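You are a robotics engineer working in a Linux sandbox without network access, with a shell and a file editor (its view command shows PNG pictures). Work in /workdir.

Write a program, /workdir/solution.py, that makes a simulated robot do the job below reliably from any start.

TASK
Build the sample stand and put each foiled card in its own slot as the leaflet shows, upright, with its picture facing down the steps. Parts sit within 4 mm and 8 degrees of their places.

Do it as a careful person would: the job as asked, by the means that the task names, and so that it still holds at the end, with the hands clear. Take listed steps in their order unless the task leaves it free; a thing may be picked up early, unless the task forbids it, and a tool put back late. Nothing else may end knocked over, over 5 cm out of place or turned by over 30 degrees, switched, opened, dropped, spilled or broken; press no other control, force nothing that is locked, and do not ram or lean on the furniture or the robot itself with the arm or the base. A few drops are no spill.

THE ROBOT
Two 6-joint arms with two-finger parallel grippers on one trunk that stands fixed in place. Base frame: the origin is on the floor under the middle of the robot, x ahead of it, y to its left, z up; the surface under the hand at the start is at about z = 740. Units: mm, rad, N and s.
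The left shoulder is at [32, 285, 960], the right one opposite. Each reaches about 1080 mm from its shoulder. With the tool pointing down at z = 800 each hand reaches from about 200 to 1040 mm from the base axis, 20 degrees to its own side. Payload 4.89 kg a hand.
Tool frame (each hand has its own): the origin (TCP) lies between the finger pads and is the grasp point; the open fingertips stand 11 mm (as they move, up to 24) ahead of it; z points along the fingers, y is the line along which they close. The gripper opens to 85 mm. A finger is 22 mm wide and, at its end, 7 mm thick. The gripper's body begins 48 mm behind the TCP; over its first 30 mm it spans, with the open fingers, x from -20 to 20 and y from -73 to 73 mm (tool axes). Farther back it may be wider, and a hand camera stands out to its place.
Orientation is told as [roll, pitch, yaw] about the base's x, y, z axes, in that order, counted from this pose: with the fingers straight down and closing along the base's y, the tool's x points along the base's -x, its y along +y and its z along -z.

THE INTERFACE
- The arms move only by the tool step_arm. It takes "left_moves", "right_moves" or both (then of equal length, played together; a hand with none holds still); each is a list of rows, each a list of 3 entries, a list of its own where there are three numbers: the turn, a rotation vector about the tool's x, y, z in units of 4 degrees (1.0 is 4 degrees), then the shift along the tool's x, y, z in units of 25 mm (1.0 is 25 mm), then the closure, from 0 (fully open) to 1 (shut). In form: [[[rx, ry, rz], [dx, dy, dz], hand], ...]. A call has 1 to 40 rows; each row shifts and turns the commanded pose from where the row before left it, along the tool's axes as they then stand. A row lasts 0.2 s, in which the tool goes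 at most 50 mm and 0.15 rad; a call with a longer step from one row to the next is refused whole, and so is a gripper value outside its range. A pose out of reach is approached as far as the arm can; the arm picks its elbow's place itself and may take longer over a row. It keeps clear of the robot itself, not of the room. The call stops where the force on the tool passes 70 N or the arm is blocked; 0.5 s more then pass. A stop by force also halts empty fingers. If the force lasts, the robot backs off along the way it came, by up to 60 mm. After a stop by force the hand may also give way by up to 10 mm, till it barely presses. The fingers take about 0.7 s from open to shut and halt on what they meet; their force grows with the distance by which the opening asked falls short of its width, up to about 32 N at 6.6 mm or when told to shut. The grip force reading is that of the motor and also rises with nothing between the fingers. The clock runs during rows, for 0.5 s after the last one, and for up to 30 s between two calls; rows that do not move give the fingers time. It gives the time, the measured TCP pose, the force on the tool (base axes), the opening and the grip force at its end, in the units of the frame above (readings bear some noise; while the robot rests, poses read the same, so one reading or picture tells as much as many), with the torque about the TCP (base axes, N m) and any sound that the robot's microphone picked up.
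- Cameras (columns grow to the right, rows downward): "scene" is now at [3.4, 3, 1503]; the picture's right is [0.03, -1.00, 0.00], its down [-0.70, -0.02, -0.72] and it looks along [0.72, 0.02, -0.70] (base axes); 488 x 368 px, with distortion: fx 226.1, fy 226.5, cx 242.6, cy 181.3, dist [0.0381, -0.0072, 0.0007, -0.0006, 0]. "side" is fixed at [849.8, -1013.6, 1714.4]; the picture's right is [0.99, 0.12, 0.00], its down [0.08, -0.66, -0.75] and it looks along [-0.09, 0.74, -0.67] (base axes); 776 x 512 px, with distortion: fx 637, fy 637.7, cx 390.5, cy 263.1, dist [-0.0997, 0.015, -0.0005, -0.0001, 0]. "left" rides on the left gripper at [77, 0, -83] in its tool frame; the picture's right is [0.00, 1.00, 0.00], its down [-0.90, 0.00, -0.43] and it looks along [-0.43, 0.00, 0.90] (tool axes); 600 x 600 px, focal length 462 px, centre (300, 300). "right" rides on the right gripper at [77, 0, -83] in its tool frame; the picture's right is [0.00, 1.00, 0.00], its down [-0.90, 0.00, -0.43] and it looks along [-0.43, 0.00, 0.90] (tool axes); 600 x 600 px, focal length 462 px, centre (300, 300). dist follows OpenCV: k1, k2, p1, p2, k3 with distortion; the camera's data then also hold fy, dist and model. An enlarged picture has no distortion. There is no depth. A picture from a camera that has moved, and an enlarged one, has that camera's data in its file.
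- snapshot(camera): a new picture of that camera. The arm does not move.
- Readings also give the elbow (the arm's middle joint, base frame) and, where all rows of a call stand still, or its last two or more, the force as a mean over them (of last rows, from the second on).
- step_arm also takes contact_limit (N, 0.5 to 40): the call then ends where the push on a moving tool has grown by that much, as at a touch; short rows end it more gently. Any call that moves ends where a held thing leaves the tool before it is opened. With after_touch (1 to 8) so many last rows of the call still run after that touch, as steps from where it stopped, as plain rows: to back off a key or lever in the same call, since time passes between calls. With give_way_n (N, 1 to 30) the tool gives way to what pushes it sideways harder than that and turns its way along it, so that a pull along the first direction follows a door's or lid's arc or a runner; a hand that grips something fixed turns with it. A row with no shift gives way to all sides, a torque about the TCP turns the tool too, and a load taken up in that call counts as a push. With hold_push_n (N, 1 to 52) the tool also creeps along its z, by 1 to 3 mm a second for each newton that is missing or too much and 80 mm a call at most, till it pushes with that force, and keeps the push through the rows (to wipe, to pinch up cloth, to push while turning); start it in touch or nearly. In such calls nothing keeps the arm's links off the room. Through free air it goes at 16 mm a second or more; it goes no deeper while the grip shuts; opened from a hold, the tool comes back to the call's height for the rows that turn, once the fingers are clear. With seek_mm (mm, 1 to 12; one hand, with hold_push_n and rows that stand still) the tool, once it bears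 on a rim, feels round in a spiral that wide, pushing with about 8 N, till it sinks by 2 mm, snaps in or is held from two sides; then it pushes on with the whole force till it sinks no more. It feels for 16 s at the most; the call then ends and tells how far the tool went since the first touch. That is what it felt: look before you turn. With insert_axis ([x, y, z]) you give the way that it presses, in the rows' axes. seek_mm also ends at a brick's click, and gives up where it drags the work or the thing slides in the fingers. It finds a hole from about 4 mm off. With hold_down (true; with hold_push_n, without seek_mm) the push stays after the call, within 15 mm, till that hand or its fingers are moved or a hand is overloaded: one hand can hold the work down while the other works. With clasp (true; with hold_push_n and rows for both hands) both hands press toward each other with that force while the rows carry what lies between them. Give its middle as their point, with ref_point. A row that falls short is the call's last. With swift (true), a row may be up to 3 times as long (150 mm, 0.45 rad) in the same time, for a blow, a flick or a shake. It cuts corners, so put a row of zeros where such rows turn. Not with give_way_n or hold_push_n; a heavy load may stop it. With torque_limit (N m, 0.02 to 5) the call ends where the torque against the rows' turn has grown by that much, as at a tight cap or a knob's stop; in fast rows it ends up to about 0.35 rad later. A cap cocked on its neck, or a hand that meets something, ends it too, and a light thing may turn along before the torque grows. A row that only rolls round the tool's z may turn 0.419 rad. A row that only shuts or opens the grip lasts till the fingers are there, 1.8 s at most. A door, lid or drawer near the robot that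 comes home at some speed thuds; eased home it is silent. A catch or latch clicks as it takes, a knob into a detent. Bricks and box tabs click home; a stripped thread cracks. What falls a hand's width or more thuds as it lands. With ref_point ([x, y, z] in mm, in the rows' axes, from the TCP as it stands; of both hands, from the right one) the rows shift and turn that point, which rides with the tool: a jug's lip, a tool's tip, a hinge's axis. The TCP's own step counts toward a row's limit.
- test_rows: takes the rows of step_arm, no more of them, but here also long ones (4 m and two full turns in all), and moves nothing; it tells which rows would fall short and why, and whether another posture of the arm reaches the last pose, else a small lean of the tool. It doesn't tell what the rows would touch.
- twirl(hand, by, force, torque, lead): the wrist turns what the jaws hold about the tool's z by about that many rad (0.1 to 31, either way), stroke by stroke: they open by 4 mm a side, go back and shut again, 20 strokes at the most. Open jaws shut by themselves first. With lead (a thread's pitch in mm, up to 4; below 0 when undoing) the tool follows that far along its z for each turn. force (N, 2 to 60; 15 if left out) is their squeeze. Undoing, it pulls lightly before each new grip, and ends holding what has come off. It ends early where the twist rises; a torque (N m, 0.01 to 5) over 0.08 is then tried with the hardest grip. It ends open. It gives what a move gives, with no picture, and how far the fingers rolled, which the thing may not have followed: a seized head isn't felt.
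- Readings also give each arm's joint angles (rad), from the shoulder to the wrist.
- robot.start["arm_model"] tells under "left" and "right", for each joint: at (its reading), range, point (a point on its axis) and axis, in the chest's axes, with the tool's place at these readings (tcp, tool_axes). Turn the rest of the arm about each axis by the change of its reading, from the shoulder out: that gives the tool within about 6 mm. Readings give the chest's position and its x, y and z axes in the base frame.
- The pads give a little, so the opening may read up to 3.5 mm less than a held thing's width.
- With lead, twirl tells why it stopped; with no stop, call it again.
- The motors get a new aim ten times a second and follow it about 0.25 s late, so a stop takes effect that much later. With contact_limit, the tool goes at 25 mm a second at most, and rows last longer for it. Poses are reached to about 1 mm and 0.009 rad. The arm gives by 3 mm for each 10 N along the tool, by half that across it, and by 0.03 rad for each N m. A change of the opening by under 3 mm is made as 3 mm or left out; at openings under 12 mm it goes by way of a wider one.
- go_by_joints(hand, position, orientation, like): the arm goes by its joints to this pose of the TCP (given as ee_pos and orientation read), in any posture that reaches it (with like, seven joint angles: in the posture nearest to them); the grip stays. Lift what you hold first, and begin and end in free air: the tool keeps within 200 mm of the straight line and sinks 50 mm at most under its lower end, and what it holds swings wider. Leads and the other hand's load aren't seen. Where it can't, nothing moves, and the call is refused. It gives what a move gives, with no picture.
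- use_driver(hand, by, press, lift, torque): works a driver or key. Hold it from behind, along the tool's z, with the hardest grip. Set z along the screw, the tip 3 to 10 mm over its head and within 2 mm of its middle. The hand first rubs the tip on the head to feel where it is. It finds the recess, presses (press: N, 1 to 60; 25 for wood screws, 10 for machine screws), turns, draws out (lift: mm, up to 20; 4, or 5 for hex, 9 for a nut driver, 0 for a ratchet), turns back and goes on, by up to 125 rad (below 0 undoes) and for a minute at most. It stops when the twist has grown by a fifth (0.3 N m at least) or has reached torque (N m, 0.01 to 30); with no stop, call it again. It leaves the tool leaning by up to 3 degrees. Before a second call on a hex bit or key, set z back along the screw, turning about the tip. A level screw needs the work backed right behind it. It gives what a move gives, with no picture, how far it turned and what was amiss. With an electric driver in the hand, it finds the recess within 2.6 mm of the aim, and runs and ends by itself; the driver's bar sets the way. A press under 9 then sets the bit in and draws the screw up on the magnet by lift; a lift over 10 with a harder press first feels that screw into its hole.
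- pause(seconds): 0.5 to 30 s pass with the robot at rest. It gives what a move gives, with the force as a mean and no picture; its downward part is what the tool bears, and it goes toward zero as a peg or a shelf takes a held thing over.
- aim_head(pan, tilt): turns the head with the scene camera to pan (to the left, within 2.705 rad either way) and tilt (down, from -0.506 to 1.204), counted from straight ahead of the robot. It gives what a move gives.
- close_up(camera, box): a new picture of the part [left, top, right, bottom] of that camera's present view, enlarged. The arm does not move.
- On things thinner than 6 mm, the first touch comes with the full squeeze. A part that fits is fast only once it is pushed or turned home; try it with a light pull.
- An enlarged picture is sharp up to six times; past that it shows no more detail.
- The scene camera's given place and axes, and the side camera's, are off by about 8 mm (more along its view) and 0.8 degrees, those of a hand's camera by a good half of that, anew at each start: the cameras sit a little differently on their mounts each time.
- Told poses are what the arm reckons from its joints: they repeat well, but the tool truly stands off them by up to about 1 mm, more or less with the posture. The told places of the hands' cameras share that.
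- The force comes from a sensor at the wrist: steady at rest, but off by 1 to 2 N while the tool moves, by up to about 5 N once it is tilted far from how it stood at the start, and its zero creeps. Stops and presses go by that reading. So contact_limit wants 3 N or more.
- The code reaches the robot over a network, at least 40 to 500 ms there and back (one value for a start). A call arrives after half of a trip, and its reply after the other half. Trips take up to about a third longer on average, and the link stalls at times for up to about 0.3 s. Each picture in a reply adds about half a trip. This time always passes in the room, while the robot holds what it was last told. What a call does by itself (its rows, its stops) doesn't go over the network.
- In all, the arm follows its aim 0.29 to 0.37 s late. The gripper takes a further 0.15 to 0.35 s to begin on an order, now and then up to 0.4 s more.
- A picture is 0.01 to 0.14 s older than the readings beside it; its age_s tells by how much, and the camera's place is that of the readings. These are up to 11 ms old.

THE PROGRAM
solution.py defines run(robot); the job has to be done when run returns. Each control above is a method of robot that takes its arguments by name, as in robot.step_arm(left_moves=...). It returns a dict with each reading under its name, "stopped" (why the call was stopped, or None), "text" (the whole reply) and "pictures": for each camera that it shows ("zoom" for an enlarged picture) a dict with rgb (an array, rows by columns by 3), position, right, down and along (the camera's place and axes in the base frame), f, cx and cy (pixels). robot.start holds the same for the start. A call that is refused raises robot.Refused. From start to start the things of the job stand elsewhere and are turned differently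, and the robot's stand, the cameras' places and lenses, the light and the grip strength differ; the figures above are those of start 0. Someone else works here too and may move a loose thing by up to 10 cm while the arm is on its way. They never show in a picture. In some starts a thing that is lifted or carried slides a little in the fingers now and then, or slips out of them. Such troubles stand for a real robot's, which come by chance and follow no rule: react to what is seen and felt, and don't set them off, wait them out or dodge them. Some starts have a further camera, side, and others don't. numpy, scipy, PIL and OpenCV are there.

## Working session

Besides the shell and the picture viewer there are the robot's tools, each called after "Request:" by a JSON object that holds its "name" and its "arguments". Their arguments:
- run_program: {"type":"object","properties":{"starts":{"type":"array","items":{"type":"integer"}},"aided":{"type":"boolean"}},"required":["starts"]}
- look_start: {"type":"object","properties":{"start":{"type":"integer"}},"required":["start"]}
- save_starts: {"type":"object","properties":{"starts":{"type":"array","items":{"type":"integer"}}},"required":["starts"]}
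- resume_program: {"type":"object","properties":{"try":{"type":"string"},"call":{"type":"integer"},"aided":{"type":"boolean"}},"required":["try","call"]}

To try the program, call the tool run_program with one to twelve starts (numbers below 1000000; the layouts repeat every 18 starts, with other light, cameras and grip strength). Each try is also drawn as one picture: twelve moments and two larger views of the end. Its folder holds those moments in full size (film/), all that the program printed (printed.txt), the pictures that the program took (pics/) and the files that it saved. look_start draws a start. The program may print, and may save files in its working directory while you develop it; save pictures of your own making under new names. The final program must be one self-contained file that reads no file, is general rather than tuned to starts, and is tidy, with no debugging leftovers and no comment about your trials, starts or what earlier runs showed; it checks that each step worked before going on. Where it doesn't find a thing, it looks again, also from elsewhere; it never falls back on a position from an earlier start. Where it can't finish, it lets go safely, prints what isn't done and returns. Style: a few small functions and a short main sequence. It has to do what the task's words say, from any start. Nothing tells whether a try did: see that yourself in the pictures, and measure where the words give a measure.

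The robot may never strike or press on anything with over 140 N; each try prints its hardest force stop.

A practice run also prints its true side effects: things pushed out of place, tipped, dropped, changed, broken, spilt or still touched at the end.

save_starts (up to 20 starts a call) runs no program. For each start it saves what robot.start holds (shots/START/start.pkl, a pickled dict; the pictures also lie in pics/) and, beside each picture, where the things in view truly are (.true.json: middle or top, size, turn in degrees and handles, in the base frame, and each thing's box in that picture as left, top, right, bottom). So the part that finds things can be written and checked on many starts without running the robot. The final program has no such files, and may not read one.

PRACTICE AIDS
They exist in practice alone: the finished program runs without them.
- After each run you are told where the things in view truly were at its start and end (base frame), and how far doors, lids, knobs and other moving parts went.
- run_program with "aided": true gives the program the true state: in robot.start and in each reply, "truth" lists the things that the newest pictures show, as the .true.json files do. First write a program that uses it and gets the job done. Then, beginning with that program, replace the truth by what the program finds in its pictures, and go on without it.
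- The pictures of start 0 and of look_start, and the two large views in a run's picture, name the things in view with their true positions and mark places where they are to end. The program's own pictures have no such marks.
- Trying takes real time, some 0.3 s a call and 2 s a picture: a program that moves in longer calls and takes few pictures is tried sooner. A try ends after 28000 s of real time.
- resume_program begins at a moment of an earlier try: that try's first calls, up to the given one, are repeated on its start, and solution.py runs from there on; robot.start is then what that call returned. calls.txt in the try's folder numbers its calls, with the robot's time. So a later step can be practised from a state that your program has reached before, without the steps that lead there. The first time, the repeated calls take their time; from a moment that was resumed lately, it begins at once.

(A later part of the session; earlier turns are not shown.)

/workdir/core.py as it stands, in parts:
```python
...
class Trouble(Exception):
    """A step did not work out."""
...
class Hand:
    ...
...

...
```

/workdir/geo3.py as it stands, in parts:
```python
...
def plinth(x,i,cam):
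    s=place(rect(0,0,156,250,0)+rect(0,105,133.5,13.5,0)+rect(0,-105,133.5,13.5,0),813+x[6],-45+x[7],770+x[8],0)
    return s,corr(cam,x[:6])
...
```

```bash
    strength = 2 * norm(gaussian_filter1d(profile, 1.3, axis=1, order=1), axis=2) * view.contains(across)
    expected = best_slide(strength, offsets, normals, reach) if reach > 2.5 else np.zeros(len(pixels))
    left, peak, right = strength[:, :-2], strength[:, 1:-1], strength[:, 2:]
    gate = max(1.5, reach / 5)
    worth = peak * np.exp(-0.5 * ((offsets[1:-1] - expected[:, None]) / gate) ** 2)
    worth *= (peak >= left) & (peak > right) & (left * right > 0)
    pick = np.arange(len(pixels)), worth.argmax(1)
    bend = np.minimum(left[pick] - 2 * peak[pick] + right[pick], -1e-6)
    found = offsets[1:-1][pick[1]] + 0.25 * (left[pick] - right[pick]) / bend
    good = worth[pick] > 2.5
    return chosen[good], (pixels + normals * found[:, None])[good], normals[good], gate


def edge_terms(view, thing, match, loose):
    """The misses of matched edges in pixels, and how they change as each of the loose things moves."""
    chosen, found, normals, _ = match
    to_camera = inv(view.camera) @ thing.world(view)
    local = apply(to_camera, thing.shape.points[chosen])
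    flat = local[:, :2] / local[:, 2:]
    misses = ((flat * view.focal + view.centre - found) * normals).sum(1)
    slope = np.c_[normals, -(normals * flat).sum(1)] * view.focal / local[:, 2:]
    changes = np.zeros((len(chosen), len(loose), 6))
    for k, item in enumerate(loose):
        if item is thing:
            own = slope @ to_camera[:3, :3]
            changes[:, k] = np.c_[own, np.radians(np.cross(thing.shape.points[chosen] - thing.pivot, own))]
        elif item is view.mount:
            changes[:, k] = -np.c_[slope, np.radians(np.cross(local, slope))]
    return misses, changes.reshape(len(chosen), 6 * len(loose))


def fit(views, things, loose, anchors=(), reaches=(4, 1.5, 0)):
    """Moves the loose things and mounts until the models' edges lie on those in the views.

    loose gives each one's doubt along and about its own axes; anchors are matched but stay as they are.
    Returns for each matched thing the share of its visible edges that the views bear out.
    """
    stiffness = np.concatenate(list(loose.values())) ** -2.0
    first, state = [item.pose for item in loose], np.zeros(len(stiffness))
    matched = [item for item in (*loose, *anchors) if item.shape]
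    for reach in reaches:
        sight = {view: clear_edges(view, things) for view in views}
        matches = [(view, t, match_edges(view, t, sight[view][t], reach))
                   for view in views for t in matched if len(sight[view][t]) > 8]
        for slack in (4, 2, 1, 1, 1):
            normal, pull = np.diag(stiffness), stiffness * state
            for view, thing, match in matches:
                misses, changes = edge_terms(view, thing, match, loose)
                weights = 0.5 / (1 + (misses / (slack * match[3] / 3)) ** 2)
                normal, pull = normal + changes.T * weights @ changes, pull + changes.T @ (weights * misses)
            state = state - np.linalg.solve(normal, pull)
            for item, pose, change in zip(loose, first, state.reshape(-1, 6)):
                item.pose = pose @ shift(*item.pivot + change[:3]) @ turn(*change[3:]) @ shift(*-item.pivot)
    hits = dict.fromkeys(matched, 0)
    for view, thing, match in matches:
        hits[thing] += (abs(edge_terms(view, thing, match, loose)[0]) < 1).sum()
    return {t: hits[t] / max(30, sum(len(sight[view][t]) for view in views)) for t in matched}


# ---------------------------------------------------------------- finding things

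CELL = 2.0
GRID = np.stack(np.meshgrid(np.arange(480, 1160, CELL), np.arange(-560, 560, CELL), indexing="ij"), -1)
LAYERS = TABLE_Z + np.arange(3, 126, 6.0)


def from_above(view, image, z, outside=0.0):
    return sample(image, view.project(np.dstack([GRID, np.full(GRID.shape[:2], z)])), outside)


def warmth(rgb):
    return (rgb[..., 0] - rgb[..., 2]) / (rgb[..., 0] + rgb[..., 2] + 1)


def largest_patch(mask, shape, z):
    """The pose of a slab of that shape laid over the mask's largest patch, and that patch's hull."""
    contours = cv2.findContours(mask.astype(np.uint8), cv2.RETR_EXTERNAL, cv2.CHAIN_APPROX_SIMPLE)[0]
    hull = cv2.convexHull(max(contours, key=cv2.contourArea)) if contours else np.zeros((3, 2), np.int32)
    corners = cv2.boxPoints(cv2.minAreaRect(hull))[:, ::-1] * CELL + GRID[0, 0]
    short, long = sorted((corners[1] - corners[0], corners[2] - corners[1]), key=norm)
    if abs(norm(long) / shape.size[1] - 1) > 0.2 or abs(norm(short) / shape.size[0] - 1) > 0.35:
        raise Trouble(f"the {shape.name} is not in sight")
    pose = shift(*corners.mean(0), z) @ turn(z=heading(long) % 180 - 90)
    return Thing(shape, pose), cv2.fillConvexPoly(np.zeros(mask.shape, np.uint8), hull, 1) > 0


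def find_board_and_plinth(view):
    """The board is the warm patch on the table, the plinth the grey one on the board."""
    rgb = cv2.GaussianBlur(from_above(view, view.rgb, TABLE_Z + 20), (0, 0), 1.5)
    warm, green = warmth(rgb), rgb[..., 1]
    grey = np.median(warm[green > 60])
    wood = ((warm > grey + 0.14) & (green > 50)).astype(np.uint8)
    wood = cv2.morphologyEx(wood, cv2.MORPH_OPEN, np.ones((4, 4)))
    board, inside = largest_patch(cv2.morphologyEx(wood, cv2.MORPH_CLOSE, np.ones((15, 15))), BOARD, TABLE_Z)
    pale = inside & (warm < grey + 0.06) & (green > 0.55 * np.median(green[wood > 0]))
    pale = cv2.morphologyEx(pale.astype(np.uint8), cv2.MORPH_OPEN, np.ones((20, 20)))
    return board, largest_patch(pale, PLINTH, TABLE_Z + 12)[0]


def dark_wood(view):
    """1 where a picture shows the dark wood of cheeks and rails, 0 where not, 2 where a hand is in the way."""
    rgb = cv2.GaussianBlur(view.rgb, (0, 0), 0.8)
    green, warm = rgb[..., 1], warmth(rgb)
    bright = np.percentile(green, 70)
    dark = np.clip((0.68 - green / bright) / 0.16, 0, 1)
    dark *= (warm > np.median(warm[green > bright]) - 0.3) & (warm > -0.08)
    dark = cv2.morphologyEx(dark.astype(np.float32), cv2.MORPH_CLOSE, np.ones((3, 3)))
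    rows, columns = np.mgrid[2:rgb.shape[0]:4, 2:rgb.shape[1]:4]
    rays = np.c_[(np.c_[columns.ravel(), rows.ravel()] - view.centre) / view.focal, np.ones(rows.size)]
    covered = hidden(apply(view.camera, 1500 * rays), view.camera[:3, 3], view.blockers([])).reshape(rows.shape)
    dark[cv2.resize(covered.astype(np.float32), dark.shape[::-1]) > 0] = 2
    return dark


def carve(views, known):
    """A grid of cells in layers: near 1 where all views that see a cell show dark wood that no known thing explains."""
    masks = [dark_wood(view) for view in views]
    cells = np.array([np.min([from_above(v, m, z, 2.0) for v, m in zip(views, masks)], 0) for z in LAYERS])
    cells[cells > 1] = 0
    index = np.nonzero(cells)
    points = np.c_[GRID[index[1:]], LAYERS[index[0]]]
    for thing in known:
        cells[tuple(i[within(thing.shape, apply(inv(thing.world()), points), 3)] for i in index)] = 0
    return cells


def within(shape, points, margin):
    low, high = shape.boxes[:, 0] - margin, shape.boxes[:, 1] + margin
    return ((points[:, None] > low) & (points[:, None] < high)).all(2).any(1)


def ground(places, supports):
    """The height of the table or of what lies flat on it, at each of these places."""
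    heights = np.full(len(places), TABLE_Z)
    for centre, axes, half in zip(*solids([(t.pose, t.shape.boxes) for t in supports])):
        over = (abs((places - centre[:2]) @ axes[:2, :2].T) < half[:2]).all(1)
        heights[over] = np.maximum(heights[over], centre[2] + half[2])
    return heights


def proposals(cells, shape, supports, rest=np.eye(4)):
    """Poses, best first, at which a shape that rests this way fills the carved cells and leaves a free rim."""
    cloud = np.random.default_rng(0).uniform(-0.5, 0.5, (6000, 3)) * (shape.size + 30) + (0, 0, shape.size[2] / 2)
    corners = apply(rest, shape.boxes.reshape(-1, 3))
    rest = shift(*-(corners.max(0) + corners.min(0))[:2] / 2, -corners[:, 2].min()) @ rest
    cloud = cloud[apply(rest, cloud)[:, 2] > 3]
    inner = cloud[within(shape, cloud, -2)][:60]
    outer = cloud[within(shape, cloud, 15) & ~within(shape, cloud, 6)][:90]
    probes = apply(rest, np.vstack([inner, outer]))
    weights = np.r_[np.full(len(inner), 1 / len(inner)), np.full(len(outer), -1 / len(outer))]
    places = GRID[::2, ::2][cells[1:7].max(0)[::2, ::2] > 0.6]
    places = np.c_[places, ground(places, supports)]
    yaws, scores = np.arange(0, 360, 4), []
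    for yaw in yaws:
        index = (places[:, None] + apply(turn(z=yaw), probes) - (*GRID[0, 0], LAYERS[0])) / (CELL, CELL, 6)
        i, j, k = np.clip(np.rint(index).astype(int), 0, np.array(cells.shape)[[1, 2, 0]] - 1).transpose(2, 0, 1)
        scores.append(cells[k, i, j] @ weights)
    scores = np.array(scores)
    while scores.size and scores.max() > 0.35:
        turned, at = np.unravel_index(scores.argmax(), scores.shape)
        yield shift(*places[at]) @ turn(z=yaws[turned]) @ rest
        offset = apply(inv(shift(*places[at]) @ turn(z=yaws[turned])), places)
        scores[:, (abs(offset[:, 0]) < 50) & (abs(offset[:, 1]) < 14)] = 0


def card_face(views, card, things):
    """The upper part of a card's face at 1 mm a pixel, from the view that shows the most of it."""
    x, z = np.meshgrid(np.arange(22, -23, -1), np.arange(70, 29, -1))
    points = apply(card.pose, np.stack([x, np.full(x.shape, 1.2), z], -1))

    def shown(view):
        pixels = view.project(points)
        seen = ~hidden(points.reshape(-1, 3), view.camera[:3, 3], view.blockers(things)) & view.contains(pixels).ravel()
        return seen.mean() ** 6 * cv2.contourArea(pixels[[0, 0, -1, -1], [0, -1, -1, 0]].astype(np.float32))

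    view = max(views, key=shown)
    return sample(view.rgb, view.project(points)) / np.percentile(view.rgb[..., 1], 70), x, z


def likeness(face, x, z):
    """How well a card's face agrees with each colour and each motif."""
    paper = np.median(face.reshape(-1, 3), axis=0)
    foil = cv2.GaussianBlur(norm(face - paper, axis=2).astype(np.float32), (0, 0), 1.2)
    radius, level = np.hypot(x, z - 49.5), abs(z - 49.5)
    motifs = {"wreath": abs(radius - 14.5) < 3,
              "star": (radius < 6) | ((radius < 14) & (np.minimum(abs(x), level) < 1.5)),
              "flower": (np.hypot(x, z - 57) < 8) | ((abs(x) < 9) & (abs(z - 37 - abs(x) / 2) < 2))}
    scores = {name: np.corrcoef(foil.ravel(), mask.ravel())[0, 1] for name, mask in motifs.items()}
    blue = -3 * warmth(paper)
    return {**scores, "blue": blue, "cream": paper[0] - blue / 2, "black": 0.7 - paper[2] - blue / 2}


def label_cards(views, cards, things):
    labels = [label for row in LEAFLET for label in row]
    scores = [likeness(*card_face(views, card, things)) for card in cards]
    table = [[score[colour] + score[motif] for colour, motif in labels] for score in scores]
    for i, j in zip(*linear_sum_assignment(table, maximize=True)):
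        cards[i].label = labels[j]


# ---------------------------------------------------------------- the robot

class Hand:
    """One arm with its gripper and camera."""

    def __init__(self, start, name):
        self.name, self.side = name, 1 if name == "left" else -1
        self.shoulder = np.add(start["arm_model"][name]["point"][0], start["chest position"])
        self.mount = Thing(None, HAND_CAMERA)
        self.home = shift(560, self.side * 430, TABLE_Z + 290) @ DOWN
        self.closure = 0.0
        self.read(start)

    def read(self, reply):
        self.pose = shift(*reply[self.name + "_ee_pos"])
        self.pose[:3, :3] = Rotation.from_euler("xyz", reply[self.name + "_orientation"]).as_matrix() @ DOWN[:3, :3]
        self.opening = max(0.0, reply[self.name + "_gripper_width"])

    def posture(self, pose):
        """The reach that is left at a pose, and the angle of the last joint there."""
        wrist = pose[:3, 3] - 242 * pose[:3, 2] - self.shoulder
        bearing = np.radians(heading(wrist)) + self.side * np.arcsin(127 / max(norm(wrist[:2]), 127))
        axis = np.array([-np.sin(bearing), np.cos(bearing), 0])
        link = np.cross(pose[:3, 2], axis)
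        link /= norm(link)
        spare = 817 - norm(np.cross(wrist - 100 * link, axis))
        return spare, np.degrees(np.arctan2(pose[:3, 1] @ link, -pose[:3, 0] @ link))

    def reaches(self, pose, margin):
        spare, roll = self.posture(pose)
        return spare > margin and abs(roll) < 168

    def drawn_in(self, pose, margin=15):
        """The pose, moved toward the shoulder as far as it takes to reach it."""
        inward = self.shoulder[:2] - pose[:2, 3]
        for _ in range(60):
            if self.posture(pose)[0] > margin:
                break
            pose = shift(*5 * inward / norm(inward)) @ pose
        return pose

    def rows(self, poses, stride):
        """step_arm rows that lead from the present pose through the given ones."""
        rows, now = [], self.pose
        for goal in poses:
            spin, way = spin_of(inv(now) @ goal), goal[:3, 3] - now[:3, 3]
            count = int(max(norm(way) / stride, norm(spin) / 8)) + 1
            for _ in range(count):
                rows.append([(spin / count / 4).tolist(), (way @ now[:3, :3] / count / 25).tolist(), self.closure])
                now = shift(*way / count) @ now @ turn(*spin / count)
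        return rows


class Bench:
    """The robot and what it knows of the things on the table."""

    def __init__(self, robot):
        self.robot = robot
        self.left, self.right = self.hands = [Hand(robot.start, name) for name in ("left", "right")]
        self.head = Thing(None, np.eye(4))
        self.board = self.plinth = None
        self.things = []
        self.built = {}   # the parts in the stand, by their place

    def loose(self, shape):
        return [t for t in self.things if t.shape is shape and t not in self.built.values()]

    def step(self, hand, rows, **options):
        """Plays rows and returns why they were stopped, if they were."""
        for first in range(0, len(rows), 40):
            reply = self.robot.step_arm(**{hand.name + "_moves": rows[first:first + 40]}, **options)
            for each in self.hands:
                each.read(reply)
            if reply["stopped"]:
                return reply["stopped"]
        return None

    def move(self, hand, *poses, stride=40):
        stopped = self.step(hand, hand.rows(poses, stride) + [[[0, 0, 0], [0, 0, 0], hand.closure]])
        if stopped:
            raise Trouble(f"the {hand.name} hand was stopped: {stopped}")

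    def settle(self, hand, pose):
        """Goes to a nearby pose and takes out what the arm falls short by."""
        for _ in range(4):
            self.move(hand, pose, stride=15)
            distance, angle = apart(hand.pose, pose)
            if distance < 0.25 and angle < 0.12:
                break

    def grip(self, hand, opening):
        hand.closure = float(np.clip(1 - opening / 85, 0, 1))
        self.step(hand, [[[0, 0, 0], [0, 0, 0], hand.closure]] * 2)

    def look(self, hand):
        return View(self.robot.snapshot(camera=hand.name)["pictures"][hand.name], hand.pose, hand.mount, self.hands)

    def watch(self, point, width):
        """An enlarged picture from the head of a field about this wide round a point."""
        scene = self.robot.start["pictures"]["scene"]
        camera = shift(*scene["position"])
        camera[:3, :3] = Rotation.from_matrix(np.c_[scene["right"], scene["down"], scene["along"]]).as_matrix()
        view = View(scene, camera, self.head, self.hands)
        size = np.array(scene["rgb"].shape[1::-1])
        field = size * np.clip(width / norm(point - camera[:3, 3]) * view.focal / size[0], 1 / 6, 1)
        corner = np.clip(view.project(point) - field / 2, 0, size - field)
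        reply = self.robot.close_up(camera="scene", box=np.rint([*corner, *corner + field]).astype(int).tolist())
        return View(reply["pictures"]["zoom"], camera, self.head, self.hands)

    def obstacles(self, skip=()):
        table = np.eye(4), np.array([box(1000, 0, 1000, 2000, TABLE_Z - 50, TABLE_Z)])
        return solids([table] + [(t.pose, t.shape.boxes) for t in self.things if t not in skip and not t.holder])


# ---------------------------------------------------------------- moving about

def paths(hand, start, goal):
    """Ways between two poses, lowest first: up, across while turning about the vertical, and down."""
    swing = (heading(goal[:2, 1]) - heading(start[:2, 1]) + 180) % 360 - 180
    tilt = spin_of(inv(start) @ turn(z=-swing) @ goal)
    wanted = hand.posture(goal)[1] - hand.posture(start)[1]
    swing = min((swing - 360, swing, swing + 360), key=lambda s: abs(s - wanted))
    for rise, bow in itertools.product((0, 20, 45, 75, 110), (0, 1, -1)):
        height = max(start[2, 3], goal[2, 3]) + rise
        count = int(max(norm(goal[:2, 3] - start[:2, 3]) / 30, abs(swing) / 7.5, norm(tilt) / 7.5)) + 1
        path = []
        for t in np.linspace(0, 1, count + 1):
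            share = np.clip((t * (1 + abs(bow)) - (bow < 0), t * (1 + abs(bow)) - (bow > 0)), 0, 1)
            pose = turn(z=swing * t) @ start @ turn(*tilt * t)
            pose[:3, 3] = *start[:2, 3] + share * (goal[:2, 3] - start[:2, 3]), height
            path.append(hand.drawn_in(pose, min(12, hand.posture(start)[0] - 1, hand.posture(goal)[0] - 1)))
        yield path + [goal]


def free(path, load, obstacles, margin):
    """Whether boxes that ride with the tool keep off the obstacles all along a path."""
    for a, b in zip(path, path[1:]):
        for t in np.linspace(1, 0, int(norm(b[:3, 3] - a[:3, 3]) / 20) + 1, endpoint=False):
            tool = shift(*(t - 1) * (b[:3, 3] - a[:3, 3])) @ b
            if gap(solids([(tool @ pose, boxes) for pose, boxes in load]), obstacles) < margin:
                return False
    return True


def route(hand, start, goal, load, obstacles):
    """The first way that keeps clear, or as clear as its own ends are."""
    ends = min(gap(solids([(end @ pose, boxes) for pose, boxes in load]), obstacles) for end in (start, goal))
    for path in paths(hand, start, goal):
        across = path[:-1]
        if (all(abs(hand.posture(pose)[1]) < 173 for pose in path) and free(across[:1] + across, load, obstacles, 12)
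                and all(free(leg, load, obstacles, min(ends - 1, 4)) for leg in ([start, path[0]], path[-2:]))):
            return path
    return None


def travel(bench, hand, goal, opening=None):
    """Takes a hand to a pose through free air, setting empty fingers to an opening on the way."""
    load = [(np.eye(4), gripper_boxes(w)) for w in {hand.opening, opening or hand.opening}]
    load += [(t.pose, t.shape.boxes) for t in bench.things if t.holder is hand]
    path = route(hand, hand.pose, goal, load, bench.obstacles())
    if path is None:
        raise Trouble(f"no free way for the {hand.name} hand")
    if opening:
        hand.closure = max(0.0, 1 - opening / 85)
    bench.move(hand, *path)


def park(bench, *hands):
    for hand in hands:
        if apart(hand.pose, hand.home)[0] > 20:
            travel(bench, hand, hand.home)


def visit(bench, hand, frame, stations):
    """Views from stations given as (x, y, z, yaw, lean) in a frame, with the other hand out of the way."""
    park(bench, *(other for other in bench.hands if other is not hand))
    views = []
    for x, y, z, yaw, lean in stations:
        travel(bench, hand, hand.drawn_in(frame @ shift(x, y, z) @ turn(z=yaw) @ turn(y=-lean) @ DOWN, 25), 85)
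        views.append(bench.look(hand))
    return views


# ---------------------------------------------------------------- the survey

LYING = (8, 8, 0.5, 0.2, 0.2, 5)        # doubts along and about a thing's axes, for fit()
TUMBLED = (8, 8, 6, 12, 3, 5)
HEAD = (3, 3, 3, 0.3, 0.3, 0.3)


def calibrate(bench, hand):
    """Looks at the plinth from three sides to find how the hand's camera really sits."""
    side = hand.side
    views = visit(bench, hand, bench.plinth.pose, [(-50, side * 120, 220, -side * 90, 0),
                                                   (-130, side * 40, 230, 0, 0), (-50, side * 40, 200, side * 90, -10)])
    pads = Thing(OPEN_PADS, np.eye(4), hand)
    loose = {hand.mount: (4, 4, 4, 0.6, 0.6, 0.6), bench.plinth: (10, 10, 5, 0.1, 0.1, 4)}
    shares = fit(views, bench.things + [pads], loose, reaches=(30, 8, 3))
    shares = fit(views, bench.things + [pads], loose, [pads], reaches=(3, 1.5, 0))
    if shares[bench.plinth] < 0.4:
        raise Trouble("the plinth was not recognised")
    return views


def identify(bench, views, shape, pose):
    """The thing of that shape near a proposed pose, if the views bear one out."""
    best, best_share = None, 0.5
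    for roll, doubt in ((0, LYING), (20, TUMBLED), (-20, TUMBLED)):
        thing = Thing(shape, pose @ shift(z=6 * abs(roll) / 20) @ turn(x=roll))
        share = fit(views, bench.things + [thing], {thing: doubt}, reaches=(10, 4, 1.5, 0))[thing]
        if share > best_share + 0.03:
            best, best_share = thing, share
        if best_share > 0.7:
            break
    return best


def find_parts(bench, views):
    """Replaces the loose cheeks and rails by those that the views show."""
    bench.things = [t for t in bench.things if t not in bench.loose(CHEEK) + bench.loose(RAIL)]
    cells = carve(views, bench.things)
    for shape, count in ((CHEEK, 2), (RAIL, 3)):
        for pose in itertools.islice(proposals(cells, shape, [bench.board, bench.plinth]), 8):
            same = [t for t in bench.things if t.shape is shape]
            if len(same) == count:
                break
            thing = identify(bench, views, shape, pose)
            if thing and not any(within(shape, apply(inv(t.world()) @ thing.pose, [(0, 0, 9)]), 3)[0] for t in same):
                bench.things.append(thing)


def find_cards(bench, views):
    """Looks into each slot of the rack and tells the cards apart."""
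    cards = [Thing(CARD, bench.board.pose @ shift(x, y, 12) @ turn(z=90)) for x, y in RACK_SLOTS]
    shares = fit(views, bench.things + cards, dict.fromkeys(cards, (2, 2, 0.5, 1, 0.5, 1)))
    cards = [card for card in sorted(cards, key=shares.get)[1:] if shares[card] > 0.4]
    bench.things += cards
    label_cards(views, cards, bench.things)


def survey(bench):
    for hand in bench.hands:
        bench.move(hand, *next(paths(hand, hand.pose, hand.home)))
    overview = bench.watch(np.array([830, 0, TABLE_Z]), 1150)
    bench.board, bench.plinth = bench.things = list(find_board_and_plinth(overview))
    fit([overview], bench.things, dict.fromkeys(bench.things, (20, 20, 0.5, 0.1, 0.1, 4)), reaches=(25, 8, 3))
    left = calibrate(bench, bench.left)
    left += visit(bench, bench.left, bench.board.pose, [(-60, 200, 290, 0, -15), (-130, 310, 260, 0, 0)])
    right = calibrate(bench, bench.right)
    rack = visit(bench, bench.right, bench.board.pose, [(-20, -265, 220, 0, 0), (-130, -265, 210, 0, 0)])
    fit(left + right + rack, bench.things, {bench.board: (20, 20, 3, 0.05, 0.05, 3)}, reaches=(30, 8, 3, 0))
    find_cards(bench, rack)
    fit([overview], bench.things, {bench.head: (8, 8, 8, 1, 1, 1)}, bench.things, reaches=(30, 8, 3, 0))
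    find_parts(bench, left + right + [overview])
    fit([overview], bench.things, {bench.head: HEAD}, bench.things)


def run(robot):
    bench = Bench(robot)
    survey(bench)
E
cat > devhook.py <<'E'

# ================= development harness (not part of the final program) =================
import pickle as _pickle, time as _time, traceback as _tb
np.set_printoptions(precision=2, suppress=True, linewidth=170)
class _Rec:
    def __init__(s, robot):
        s._r = robot; s.start = robot.start; s.Refused = robot.Refused; s.log = [('start', {}, s._strip(robot.start))]
    def _strip(s, r):
        r = dict(r)
        if 'pictures' in r:
            r['pictures'] = {c: {**p, 'rgb': cv2.imencode('.png', np.ascontiguousarray(p['rgb']), [cv2.IMWRITE_PNG_COMPRESSION, 1])[1]} for c, p in r['pictures'].items()}
        return r
    def __getattr__(s, name):
        f = getattr(s._r, name)
        def call(**k):
            r = f(**k); s.log.append((name, k, s._strip(r)))
            if r.get('stopped'): print('   #%d STOP' % (len(s.log) - 1), r['stopped'])
            for line in r['text'].splitlines():
                if any(w in line.lower() for w in ('sound', 'heard', 'thud', 'click', 'seek', 'felt')): print('   #%d' % (len(s.log) - 1), line)
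            return r
        return call
def _p(pose):
    return '%s %s' % (pose[:3, 3], Rotation.from_matrix(pose[:3, :3]).as_euler('xyz', degrees=True))
_fit = fit; _cur = [None]; _FITHOOK = [None]
def fit(views, things, loose, anchors=(), **k):
    before = {t: t.pose for t in loose}
    out = _fit(views, things, loose, anchors, **k)
    txt = []
    for t in loose:
        d = inv(before[t] @ shift(*t.pivot)) @ t.pose @ shift(*t.pivot)
        txt.append('%s%s %.2f d=%s' % (t.shape.name if t.shape else 'cam', '*' if t.holder else '', out.get(t, 0), ' '.join('%.2f' % v for v in np.r_[d[:3, 3], spin_of(d)])))
    if len(txt) > 5: txt = txt[:1] + [' '.join('%.2f' % v for v in out.values())]
    print('   #%d fit(%d views)' % (len(_cur[0].log) - 1 if _cur[0] else -1, len(views)), ' | '.join(txt))
    if _FITHOOK[0]: _FITHOOK[0](views, things, loose, anchors, out)
    return out
_survey = survey
def survey(bench):
    _survey(bench)
    for h in bench.hands: print('SURVEY mount', h.name, _p(inv(HAND_CAMERA) @ h.mount.pose))
    print('SURVEY head', _p(bench.head.pose))
    for t in bench.things: print('SURVEY', t.shape.name, t.label, _p(t.pose))
_run = run
def run(robot):
    rec = _cur[0] = _Rec(robot); t0 = _time.process_time()
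    try: _run(rec)
    except Exception: print(_tb.format_exc())
    finally:
        print('cpu', round(_time.process_time() - t0, 1), 'calls', len(rec.log))
        _pickle.dump(rec.log, open('log.pkl', 'wb'))
E
cat > replay.py <<'E'
"""replay.py RUN [fit numbers to draw]: runs core.py on the recorded replies"""
import sys,pickle,glob,numpy as np,cv2
from mont import montage
class End(BaseException): pass
def load(run):
    log=pickle.load(open(glob.glob(f'runs/{run}*/log.pkl')[0],'rb'))
    return log
def dec(r):
    r=dict(r)
    if 'pictures' in r: r['pictures']={c:{**p,'rgb':cv2.imdecode(p['rgb'],1)} for c,p in r['pictures'].items()}
    return r
class Replay:
    Refused=ValueError
    def __init__(s,log,stop=10**9): s.all=log;s.log=[log[0]];s.start=dec(log[0][2]);s.stop=stop
    def __getattr__(s,name):
        def call(**k):
            i=len(s.log)
            if i>=len(s.all) or i>s.stop or s.all[i][0]!=name: print('replay ends at',i,name);raise End
            s.log.append(s.all[i]);return dec(s.all[i][2])
        return call
def module(src=None):
    G={};exec(compile(src or open('core.py').read()+open('devhook.py').read(),'core','exec'),G);return G
def overlay(G,view,things,show=None,k=1.5):
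    im=cv2.resize(view.rgb.astype(np.uint8),None,fx=k,fy=k,interpolation=cv2.INTER_CUBIC)
    sight=G['clear_edges'](view,things)
    for t in things:
        if len(sight[t])==0 or (show is not None and t not in show):continue
        _,px,_=G['edge_lines'](view,t,sight[t]);m=G['match_edges'](view,t,sight[t],0)
        ok=set(m[0][abs(G['edge_terms'](view,t,m,[])[0])<1])
        for i,u in zip(sight[t],px):
            cv2.circle(im,tuple((((u+.5)*k-.5)*16).astype(int).tolist()),14,(0,255,0) if i in ok else (255,0,0),-1,cv2.LINE_AA,4)
    return im
if __name__=='__main__':
    own='-own' in sys.argv
    args=[a for a in sys.argv[1:] if a!='-own']
    G=module(open(glob.glob(f'runs/{args[0]}*/solution.py')[0]).read() if own else None);want=list(map(int,args[1:]));ims={}
    rb=Replay(load(args[0]),max(want) if want else 10**9);G['_cur'][0]=rb
    def hook(views,things,loose,anchors,out):
        n=len(rb.log)-1
        if n in want: ims[n]=[overlay(G,v,things,list(out)) for v in views]
    G['_FITHOOK'][0]=hook
    try:G['_run'](rb)
    except End:pass
    finally:
        if ims: montage([i for n in ims for i in ims[n]],'pics/m.png',min(3,sum(map(len,ims.values()))),660,[n for n in ims for i in ims[n]])
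E
cat > offline1.py <<'E'
from replay import *
G=module();globals().update({k:v for k,v in G.items() if not k.startswith('__')})
import kin,json
st=pickle.load(open('shots/0/start.pkl','rb'))
for n in('left','right'):
    h=Hand(st,n);K=kin.Kin(st,n)
    for yaw,lean,p in((0,0,(700,0,900)),(90,30,(800,-40,900)),(-90,30,(800,40,850)),(30,20,(800,40,850))):
        pose=shift(*p)@turn(z=yaw)@turn(y=-lean)@DOWN
        q,e=K.ik(pose[:3,3],pose[:3,:3]);print(n,yaw,lean,np.array(h.posture(pose)),817-np.sqrt(425**2+392**2+2*425*392*np.cos(q[2])),np.degrees(q[5]),round(e,1))
print(HAND_CAMERA)
for i in range(18):
    st=pickle.load(open(f'shots/{i}/start.pkl','rb'));sc=st['pictures']['scene']
    cam=shift(*sc['position']);cam[:3,:3]=np.c_[sc['right'],sc['down'],sc['along']]
    v=View(sc,cam,Thing(None,np.eye(4)),[])
    try: b,p=find_board_and_plinth(v);print(i,_p(b.pose),_p(p.pose))
    except Trouble as e:print(i,e)
E
python3 offline1.py; cat core.py devhook.py > solution.py
```

```text
left 0 0 [137.34 -23.72] 138.44704660749994 23.184329288745772 0.0
left 90 30 [ -37.82 -124.09] 0.12425433857117696 121.09575057898925 22.0
left -90 30 [136.94  78.54] 138.20889409746871 -79.13335954266222 0.0
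left 30 20 [128.21 -51.25] 129.3027857531075 50.721474226609615 0.0
right 0 0 [137.23  23.73] 138.33404187912845 23.20073584105547 0.0
right 90 30 [128.5  -78.52] 129.5759953986353 -79.11881686656744 0.0
right -90 30 [-28.97 124.1 ] 0.12425433857117696 121.70528348325827 16.8
right 30 20 [127.63  -6.77] 128.7894119505022 -7.254962930808363 0.0
[[  0.    -0.9   -0.43  77.  ]
 [  1.     0.     0.     0.  ]
 [  0.    -0.43   0.9  -83.  ]
 [  0.     0.     0.     1.  ]]
0 [785.62  -3.73 740.  ] [ 0.    0.   -0.59] [818. -25. 752.] [0. 0. 0.]
1 [778.4   30.66 740.  ] [0.   0.   0.34] [810.  12. 752.] [0. 0. 0.]
2 [839. -30. 740.] [0. 0. 0.] [865. -54. 752.] [0. 0. 0.]
3 [791. -34. 740.] [0. 0. 0.] [824. -54. 752.] [0. 0. 0.]
4 [811.89  68.51 740.  ] [0.   0.   1.17] [845.  51. 752.] [0. 0. 0.]
5 [781.67  -2.81 740.  ] [0.   0.   0.52] [813. -27. 752.] [0. 0. 0.]
6 [776.43 -69.39 740.  ] [ 0.    0.   -0.18] [807. -91. 752.] [0. 0. 0.]
7 [780.73 -22.24 740.  ] [ 0.    0.   -0.56] [813.64 -47.25 752.  ] [ 0.    0.   -1.12]
8 [791.75 -21.43 740.  ] [ 0.    0.   -0.57] [813. -46. 752.] [0. 0. 0.]
9 [799.82  -5.36 740.  ] [ 0.   0.  -0.7] [833. -32. 752.] [0. 0. 0.]
10 [847.95 -75.32 740.  ] [ 0.    0.   -2.29] [ 877.29 -101.7   752.  ] [ 0.    0.   -1.49]
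11 [785.86  35.36 740.  ] [ 0.    0.   -1.08] [816.  10. 752.] [0. 0. 0.]
12 [853.6  -74.59 740.  ] [0.  0.  0.2] [888. -97. 752.] [0. 0. 0.]
13 [843. -24. 740.] [0. 0. 0.] [874. -45. 752.] [0. 0. 0.]
14 [850.95 -33.83 740.  ] [0.  0.  0.3] [880. -59. 752.] [0. 0. 0.]
15 [819. -79. 740.] [0. 0. 0.] [ 853. -105.  752.] [0. 0. 0.]
16 [766.36 -32.26 740.  ] [ 0.    0.   -0.74] [802. -57. 752.] [0. 0. 0.]
17 [752. -27. 740.] [0. 0. 0.] [780. -49. 752.] [0. 0. 0.]
```

```bash
cd /workdir; python3 - <<'E'
s=open('core.py').read()
s=s.replace("wanted = hand.posture(goal)[1] - hand.posture(start)[1]","wanted = hand.posture(start)[1] - hand.posture(goal)[1]")
s=s.replace("""    loose = {hand.mount: (4, 4, 4, 0.6, 0.6, 0.6), bench.plinth: (10, 10, 5, 0.1, 0.1, 4)}
    shares = fit(views, bench.things + [pads], loose, reaches=(30, 8, 3))
    shares = fit(views, bench.things + [pads], loose, [pads], reaches=(3, 1.5, 0))
    if shares[bench.plinth] < 0.4:
        raise Trouble("the plinth was not recognised")
""","""    board = inv(bench.plinth.pose) @ bench.board.pose
    loose = {hand.mount: (4, 4, 4, 0.6, 0.6, 0.6), bench.plinth: (30, 30, 5, 0.02, 0.02, 4)}
    fit(views, [bench.plinth], loose, reaches=(70, 20, 8, 3))
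    if fit(views, [bench.plinth, pads], loose, [pads], reaches=(3, 1.5, 0))[bench.plinth] < 0.4:
        raise Trouble("the plinth was not recognised")
    bench.board.pose = bench.plinth.pose @ board
""")
s=s.replace("{bench.head: (8, 8, 8, 1, 1, 1)}, bench.things, reaches=(30, 8, 3, 0))","{bench.head: (8, 8, 8, 1, 1, 1)}, [bench.board, bench.plinth], (60, 15, 5))")
s=s.replace("(20, 20, 0.5, 0.1, 0.1, 4)), reaches=(25, 8, 3))","(20, 20, 0.01, 0.01, 0.01, 4)), reaches=(25, 8, 3))")
open('core.py','w').write(s)
E
cat core.py devhook.py > solution.py
```

```text
(no output)
```

Request:
{"name": "run_program", "arguments": {"starts": [0,8,14], "aided": true}}

```text
start 0: the program ran to its end; ended at 50 s after 24 calls; force stops 0; side effects: none; picture: runs/004_start0/film.png
truly, at the start (base frame, mm): stepped cheek middle [720.0, 305.0, 798.0], turned -90.0 degrees; stepped cheek middle [886.0, 305.0, 798.0], turned -90.0 degrees; card rail middle [803.0, 240.0, 761.0], turned 0.0 degrees; flower sample middle [753.0, -333.0, 789.0], turned -90.0 degrees; star sample middle [853.0, -247.0, 789.0], turned -90.0 degrees; wreath sample middle [703.0, -247.0, 789.0], turned -90.0 degrees; card rail middle [680.0, -39.0, 761.0], turned -86.0 degrees; star sample middle [803.0, -333.0, 789.0], turned -90.0 degrees; wreath sample middle [903.0, -247.0, 789.0], turned -90.0 degrees; flower sample middle [703.0, -333.0, 789.0], turned -90.0 degrees; card rail middle [803.0, 130.0, 761.0], turned 0.0 degrees; wreath sample middle [803.0, -247.0, 789.0], turned -90.0 degrees; flower sample middle [753.0, -247.0, 789.0], turned -90.0 degrees; star sample middle [853.0, -333.0, 789.0], turned -90.0 degrees; stand plinth middle [813.0, -45.0, 761.0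], turned -90.0 degrees; work board middle [803.0, -25.0, 752.0], turned -90.0 degrees
truly, at the end (base frame, mm): stepped cheek middle [720.0, 305.0, 798.0], turned -90.0 degrees; stepped cheek middle [886.0, 305.0, 798.0], turned -90.0 degrees; card rail middle [803.0, 240.0, 761.0], turned 0.0 degrees; flower sample middle [753.0, -333.0, 789.0], turned -90.0 degrees; star sample middle [853.0, -247.0, 789.0], turned -90.0 degrees; wreath sample middle [703.0, -247.0, 789.0], turned -90.0 degrees; card rail middle [680.0, -39.0, 761.0], turned -86.0 degrees; star sample middle [803.0, -333.0, 789.0], turned -90.0 degrees; wreath sample middle [903.0, -247.0, 789.0], turned -90.0 degrees; flower sample middle [703.0, -333.0, 789.0], turned -90.0 degrees; card rail middle [803.0, 130.0, 761.0], turned 0.0 degrees; wreath sample middle [803.0, -247.0, 789.0], turned -90.0 degrees; flower sample middle [753.0, -247.0, 789.0], turned -90.0 degrees; star sample middle [853.0, -333.0, 789.0], turned -90.0 degrees; work board middle [803.0, -25.0, 752.0], turned -90.0 degrees; stand plinth middle [813.0, -45.0, 761.0], turned -90.0 degrees
   #3 fit(1 views) board 0.53 d=8.22 -9.69 0.00 0.00 0.00 0.35 | plinth 1.00 d=-11.41 -1.81 -0.00 0.00 0.00 -0.38
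   #9 fit(3 views) cam 0.00 d=0.31 1.50 -1.51 0.36 0.03 0.31 | plinth 0.94 d=3.65 -17.97 2.12 -0.00 0.00 -0.01
   #9 fit(3 views) cam 0.00 d=-0.39 0.44 1.24 0.16 0.07 -0.17 | plinth 0.92 d=0.31 0.13 -1.48 0.01 0.00 0.19
   #20 fit(3 views) cam 0.00 d=-0.64 1.53 3.45 0.02 -0.09 -0.35 | plinth 0.90 d=-0.62 0.27 -2.62 0.00 0.00 0.56
   #20 fit(3 views) cam 0.00 d=-0.83 -0.22 1.61 0.06 0.12 0.23 | plinth 0.89 d=0.23 -0.14 -1.74 -0.00 0.01 -0.24
   #24 fit(10 views) board 0.27 d=-6.00 -2.45 0.54 0.01 0.01 -0.33
   #24 fit(2 views) card 0.17 d=-2.14 -0.78 0.04 0.09 0.04 0.15 | 0.17 0.38 0.37 0.43 0.12 0.25 0.39 0.48 0.30 0.10
Traceback (most recent call last):
  File "solution.py", line 763, in run
    try: _run(rec)
         ~~~~^^^^^
  File "solution.py", line 718, in run
    survey(bench)
    ~~~~~~^^^^^^^
  File "solution.py", line 756, in survey
    _survey(bench)
    ~~~~~~~^^^^^^^
  File "solution.py", line 711, in survey
    fit([overview], bench.things, {bench.head: (8, 8, 8, 1, 1, 1)}, [bench.board, bench.plinth], (60, 15, 5))
    ~~~^^^^^^^^^^^^^^^^^^^^^^^^^^^^^^^^^^^^^^^^^^^^^^^^^^^^^^^^^^^^^^^^^^^^^^^^^^^^^^^^^^^^^^^^^^^^^^^^^^^^^^
TypeError: fit() takes from 3 to 4 positional arguments but 5 were given

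cpu 1.9 calls 25

start 8: the program ran to its end; ended at 49 s after 24 calls; force stops 0; side effects: none; picture: runs/004_start8/film.png
truly, at the start (base frame, mm): stepped cheek middle [720.0, 305.0, 798.0], turned -90.0 degrees; stepped cheek middle [886.0, 305.0, 798.0], turned -90.0 degrees; card rail middle [811.0, 201.0, 761.0], turned 158.0 degrees; flower sample middle [753.0, -333.0, 789.0], turned -90.0 degrees; star sample middle [853.0, -247.0, 789.0], turned -90.0 degrees; wreath sample middle [703.0, -247.0, 789.0], turned -90.0 degrees; card rail middle [976.0, 140.0, 757.0], turned -84.0 degrees; star sample middle [803.0, -333.0, 789.0], turned -90.0 degrees; wreath sample middle [903.0, -247.0, 789.0], turned -90.0 degrees; flower sample middle [703.0, -333.0, 789.0], turned -90.0 degrees; card rail middle [667.0, -76.0, 761.0], turned -70.0 degrees; wreath sample middle [803.0, -247.0, 789.0], turned -90.0 degrees; flower sample middle [753.0, -247.0, 789.0], turned -90.0 degrees; star sample middle [853.0, -333.0, 789.0], turned -90.0 degrees; work board middle [803.0, -25.0, 752.0], turned -90.0 degrees; stand plinth middle [813.0, -45.0, 761.0], turned -90.0 degrees
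truly, at the end (base frame, mm): stepped cheek middle [720.0, 305.0, 798.0], turned -90.0 degrees; stepped cheek middle [886.0, 305.0, 798.0], turned -90.0 degrees; card rail middle [811.0, 201.0, 761.0], turned 158.0 degrees; flower sample middle [753.0, -333.0, 789.0], turned -90.0 degrees; star sample middle [853.0, -247.0, 789.0], turned -90.0 degrees; wreath sample middle [703.0, -247.0, 789.0], turned -90.0 degrees; card rail middle [976.0, 140.0, 757.0], turned -84.0 degrees; star sample middle [803.0, -333.0, 789.0], turned -90.0 degrees; wreath sample middle [903.0, -247.0, 789.0], turned -90.0 degrees; flower sample middle [703.0, -333.0, 789.0], turned -90.0 degrees; card rail middle [667.0, -76.0, 761.0], turned -70.0 degrees; wreath sample middle [803.0, -247.0, 789.0], turned -90.0 degrees; flower sample middle [753.0, -247.0, 789.0], turned -90.0 degrees; star sample middle [853.0, -333.0, 789.0], turned -90.0 degrees; work board middle [803.0, -25.0, 752.0], turned -90.0 degrees; stand plinth middle [813.0, -45.0, 761.0], turned -90.0 degrees
   #3 fit(1 views) board 0.77 d=-4.28 -4.92 0.00 -0.00 -0.00 0.07 | plinth 1.00 d=-7.16 -1.95 0.00 -0.00 -0.00 -0.35
   #9 fit(3 views) cam 0.00 d=2.63 -1.98 -0.03 0.49 0.56 -0.47 | plinth 0.91 d=5.35 2.17 1.44 -0.00 0.00 0.93
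   #9 fit(3 views) cam 0.00 d=1.35 0.09 1.65 0.11 -0.22 0.15 | plinth 0.90 d=-0.22 -0.28 -1.62 0.01 0.01 -0.18
   #20 fit(3 views) cam 0.00 d=-2.40 5.75 0.82 0.19 0.23 -0.25 | plinth 0.91 d=-0.30 -0.23 3.99 0.00 0.00 -0.29
   #20 fit(3 views) cam 0.00 d=0.00 0.55 1.06 0.15 -0.01 0.10 | plinth 0.91 d=0.17 -0.09 -1.19 -0.00 0.01 -0.11
   #24 fit(10 views) board 0.60 d=1.59 -2.97 -1.66 -0.07 0.00 0.02
   #24 fit(2 views) card 0.77 d=0.59 0.72 1.24 0.23 0.05 -0.42 | 0.77 0.85 0.94 0.96 0.89 0.73 0.82 0.94 0.85 0.10
Traceback (most recent call last):
  File "solution.py", line 763, in run
    try: _run(rec)
         ~~~~^^^^^
  File "solution.py", line 718, in run
    survey(bench)
    ~~~~~~^^^^^^^
  File "solution.py", line 756, in survey
    _survey(bench)
    ~~~~~~~^^^^^^^
  File "solution.py", line 711, in survey
    fit([overview], bench.things, {bench.head: (8, 8, 8, 1, 1, 1)}, [bench.board, bench.plinth], (60, 15, 5))
    ~~~^^^^^^^^^^^^^^^^^^^^^^^^^^^^^^^^^^^^^^^^^^^^^^^^^^^^^^^^^^^^^^^^^^^^^^^^^^^^^^^^^^^^^^^^^^^^^^^^^^^^^^
TypeError: fit() takes from 3 to 4 positional arguments but 5 were given

cpu 2.2 calls 25

start 14: the program ran to its end; ended at 52 s after 24 calls; force stops 0; side effects: none; picture: runs/004_start14/film.png
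truly, at the start (base frame, mm): stepped cheek middle [770.0, 305.0, 798.0], turned -90.0 degrees; stepped cheek middle [936.0, 305.0, 798.0], turned -90.0 degrees; card rail middle [853.0, 240.0, 761.0], turned 0.0 degrees; flower sample middle [803.0, -333.0, 789.0], turned -90.0 degrees; star sample middle [903.0, -247.0, 789.0], turned -90.0 degrees; wreath sample middle [753.0, -247.0, 789.0], turned -90.0 degrees; card rail middle [1007.0, -91.0, 761.0], turned 106.0 degrees; star sample middle [853.0, -333.0, 789.0], turned -90.0 degrees; wreath sample middle [953.0, -247.0, 789.0], turned -90.0 degrees; flower sample middle [753.0, -333.0, 789.0], turned -90.0 degrees; card rail middle [748.0, 81.0, 761.0], turned 93.0 degrees; wreath sample middle [853.0, -247.0, 789.0], turned -90.0 degrees; flower sample middle [803.0, -247.0, 789.0], turned -90.0 degrees; star sample middle [903.0, -333.0, 789.0], turned -90.0 degrees
truly, at the end (base frame, mm): stepped cheek middle [770.0, 305.0, 798.0], turned -90.0 degrees; stepped cheek middle [936.0, 305.0, 798.0], turned -90.0 degrees; card rail middle [853.0, 240.0, 761.0], turned 0.0 degrees; flower sample middle [803.0, -333.0, 789.0], turned -90.0 degrees; star sample middle [903.0, -247.0, 789.0], turned -90.0 degrees; wreath sample middle [753.0, -247.0, 789.0], turned -90.0 degrees; card rail middle [1007.0, -91.0, 761.0], turned 106.0 degrees; star sample middle [853.0, -333.0, 789.0], turned -90.0 degrees; wreath sample middle [953.0, -247.0, 789.0], turned -90.0 degrees; flower sample middle [753.0, -333.0, 789.0], turned -90.0 degrees; card rail middle [748.0, 81.0, 761.0], turned 93.0 degrees; wreath sample middle [853.0, -247.0, 789.0], turned -90.0 degrees; flower sample middle [803.0, -247.0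, 789.0], turned -90.0 degrees; star sample middle [903.0, -333.0, 789.0], turned -90.0 degrees; work board middle [853.0, -25.0, 752.0], turned -90.0 degrees; stand plinth middle [863.0, -45.0, 761.0], turned -90.0 degrees
   #3 fit(1 views) board 0.66 d=-4.17 -9.50 -0.00 -0.00 0.00 0.27 | plinth 0.90 d=-11.89 -2.34 -0.00 0.00 0.00 0.31
   #9 fit(3 views) cam 0.00 d=-0.87 4.27 -3.74 -0.28 -0.29 -0.25 | plinth 0.94 d=-4.46 15.81 3.47 0.00 0.00 0.12
   #9 fit(3 views) cam 0.00 d=1.52 0.73 1.04 0.19 -0.25 0.14 | plinth 0.94 d=-0.14 -0.25 -1.13 0.01 0.01 -0.19
   #20 fit(3 views) cam 0.00 d=-1.30 -3.48 -1.43 0.15 -0.10 -0.69 | plinth 0.88 d=-0.42 -1.25 -2.47 0.00 0.00 -0.11
   #20 fit(3 views) cam 0.00 d=-0.64 0.34 1.28 0.13 0.10 0.00 | plinth 0.88 d=0.06 0.08 -1.48 -0.01 0.01 -0.01
   #24 fit(10 views) board 0.57 d=-0.63 3.57 1.33 0.11 -0.01 -0.16
   #24 fit(2 views) card 0.80 d=-0.74 -0.29 -0.22 -0.31 -0.07 0.67 | 0.80 0.96 0.96 0.97 0.95 0.96 0.95 0.96 0.93 0.07
Traceback (most recent call last):
  File "solution.py", line 763, in run
    try: _run(rec)
         ~~~~^^^^^
  File "solution.py", line 718, in run
    survey(bench)
    ~~~~~~^^^^^^^
  File "solution.py", line 756, in survey
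    _survey(bench)
    ~~~~~~~^^^^^^^
  File "solution.py", line 711, in survey
    fit([overview], bench.things, {bench.head: (8, 8, 8, 1, 1, 1)}, [bench.board, bench.plinth], (60, 15, 5))
    ~~~^^^^^^^^^^^^^^^^^^^^^^^^^^^^^^^^^^^^^^^^^^^^^^^^^^^^^^^^^^^^^^^^^^^^^^^^^^^^^^^^^^^^^^^^^^^^^^^^^^^^^^
TypeError: fit() takes from 3 to 4 positional arguments but 5 were given

cpu 2.2 calls 25
```

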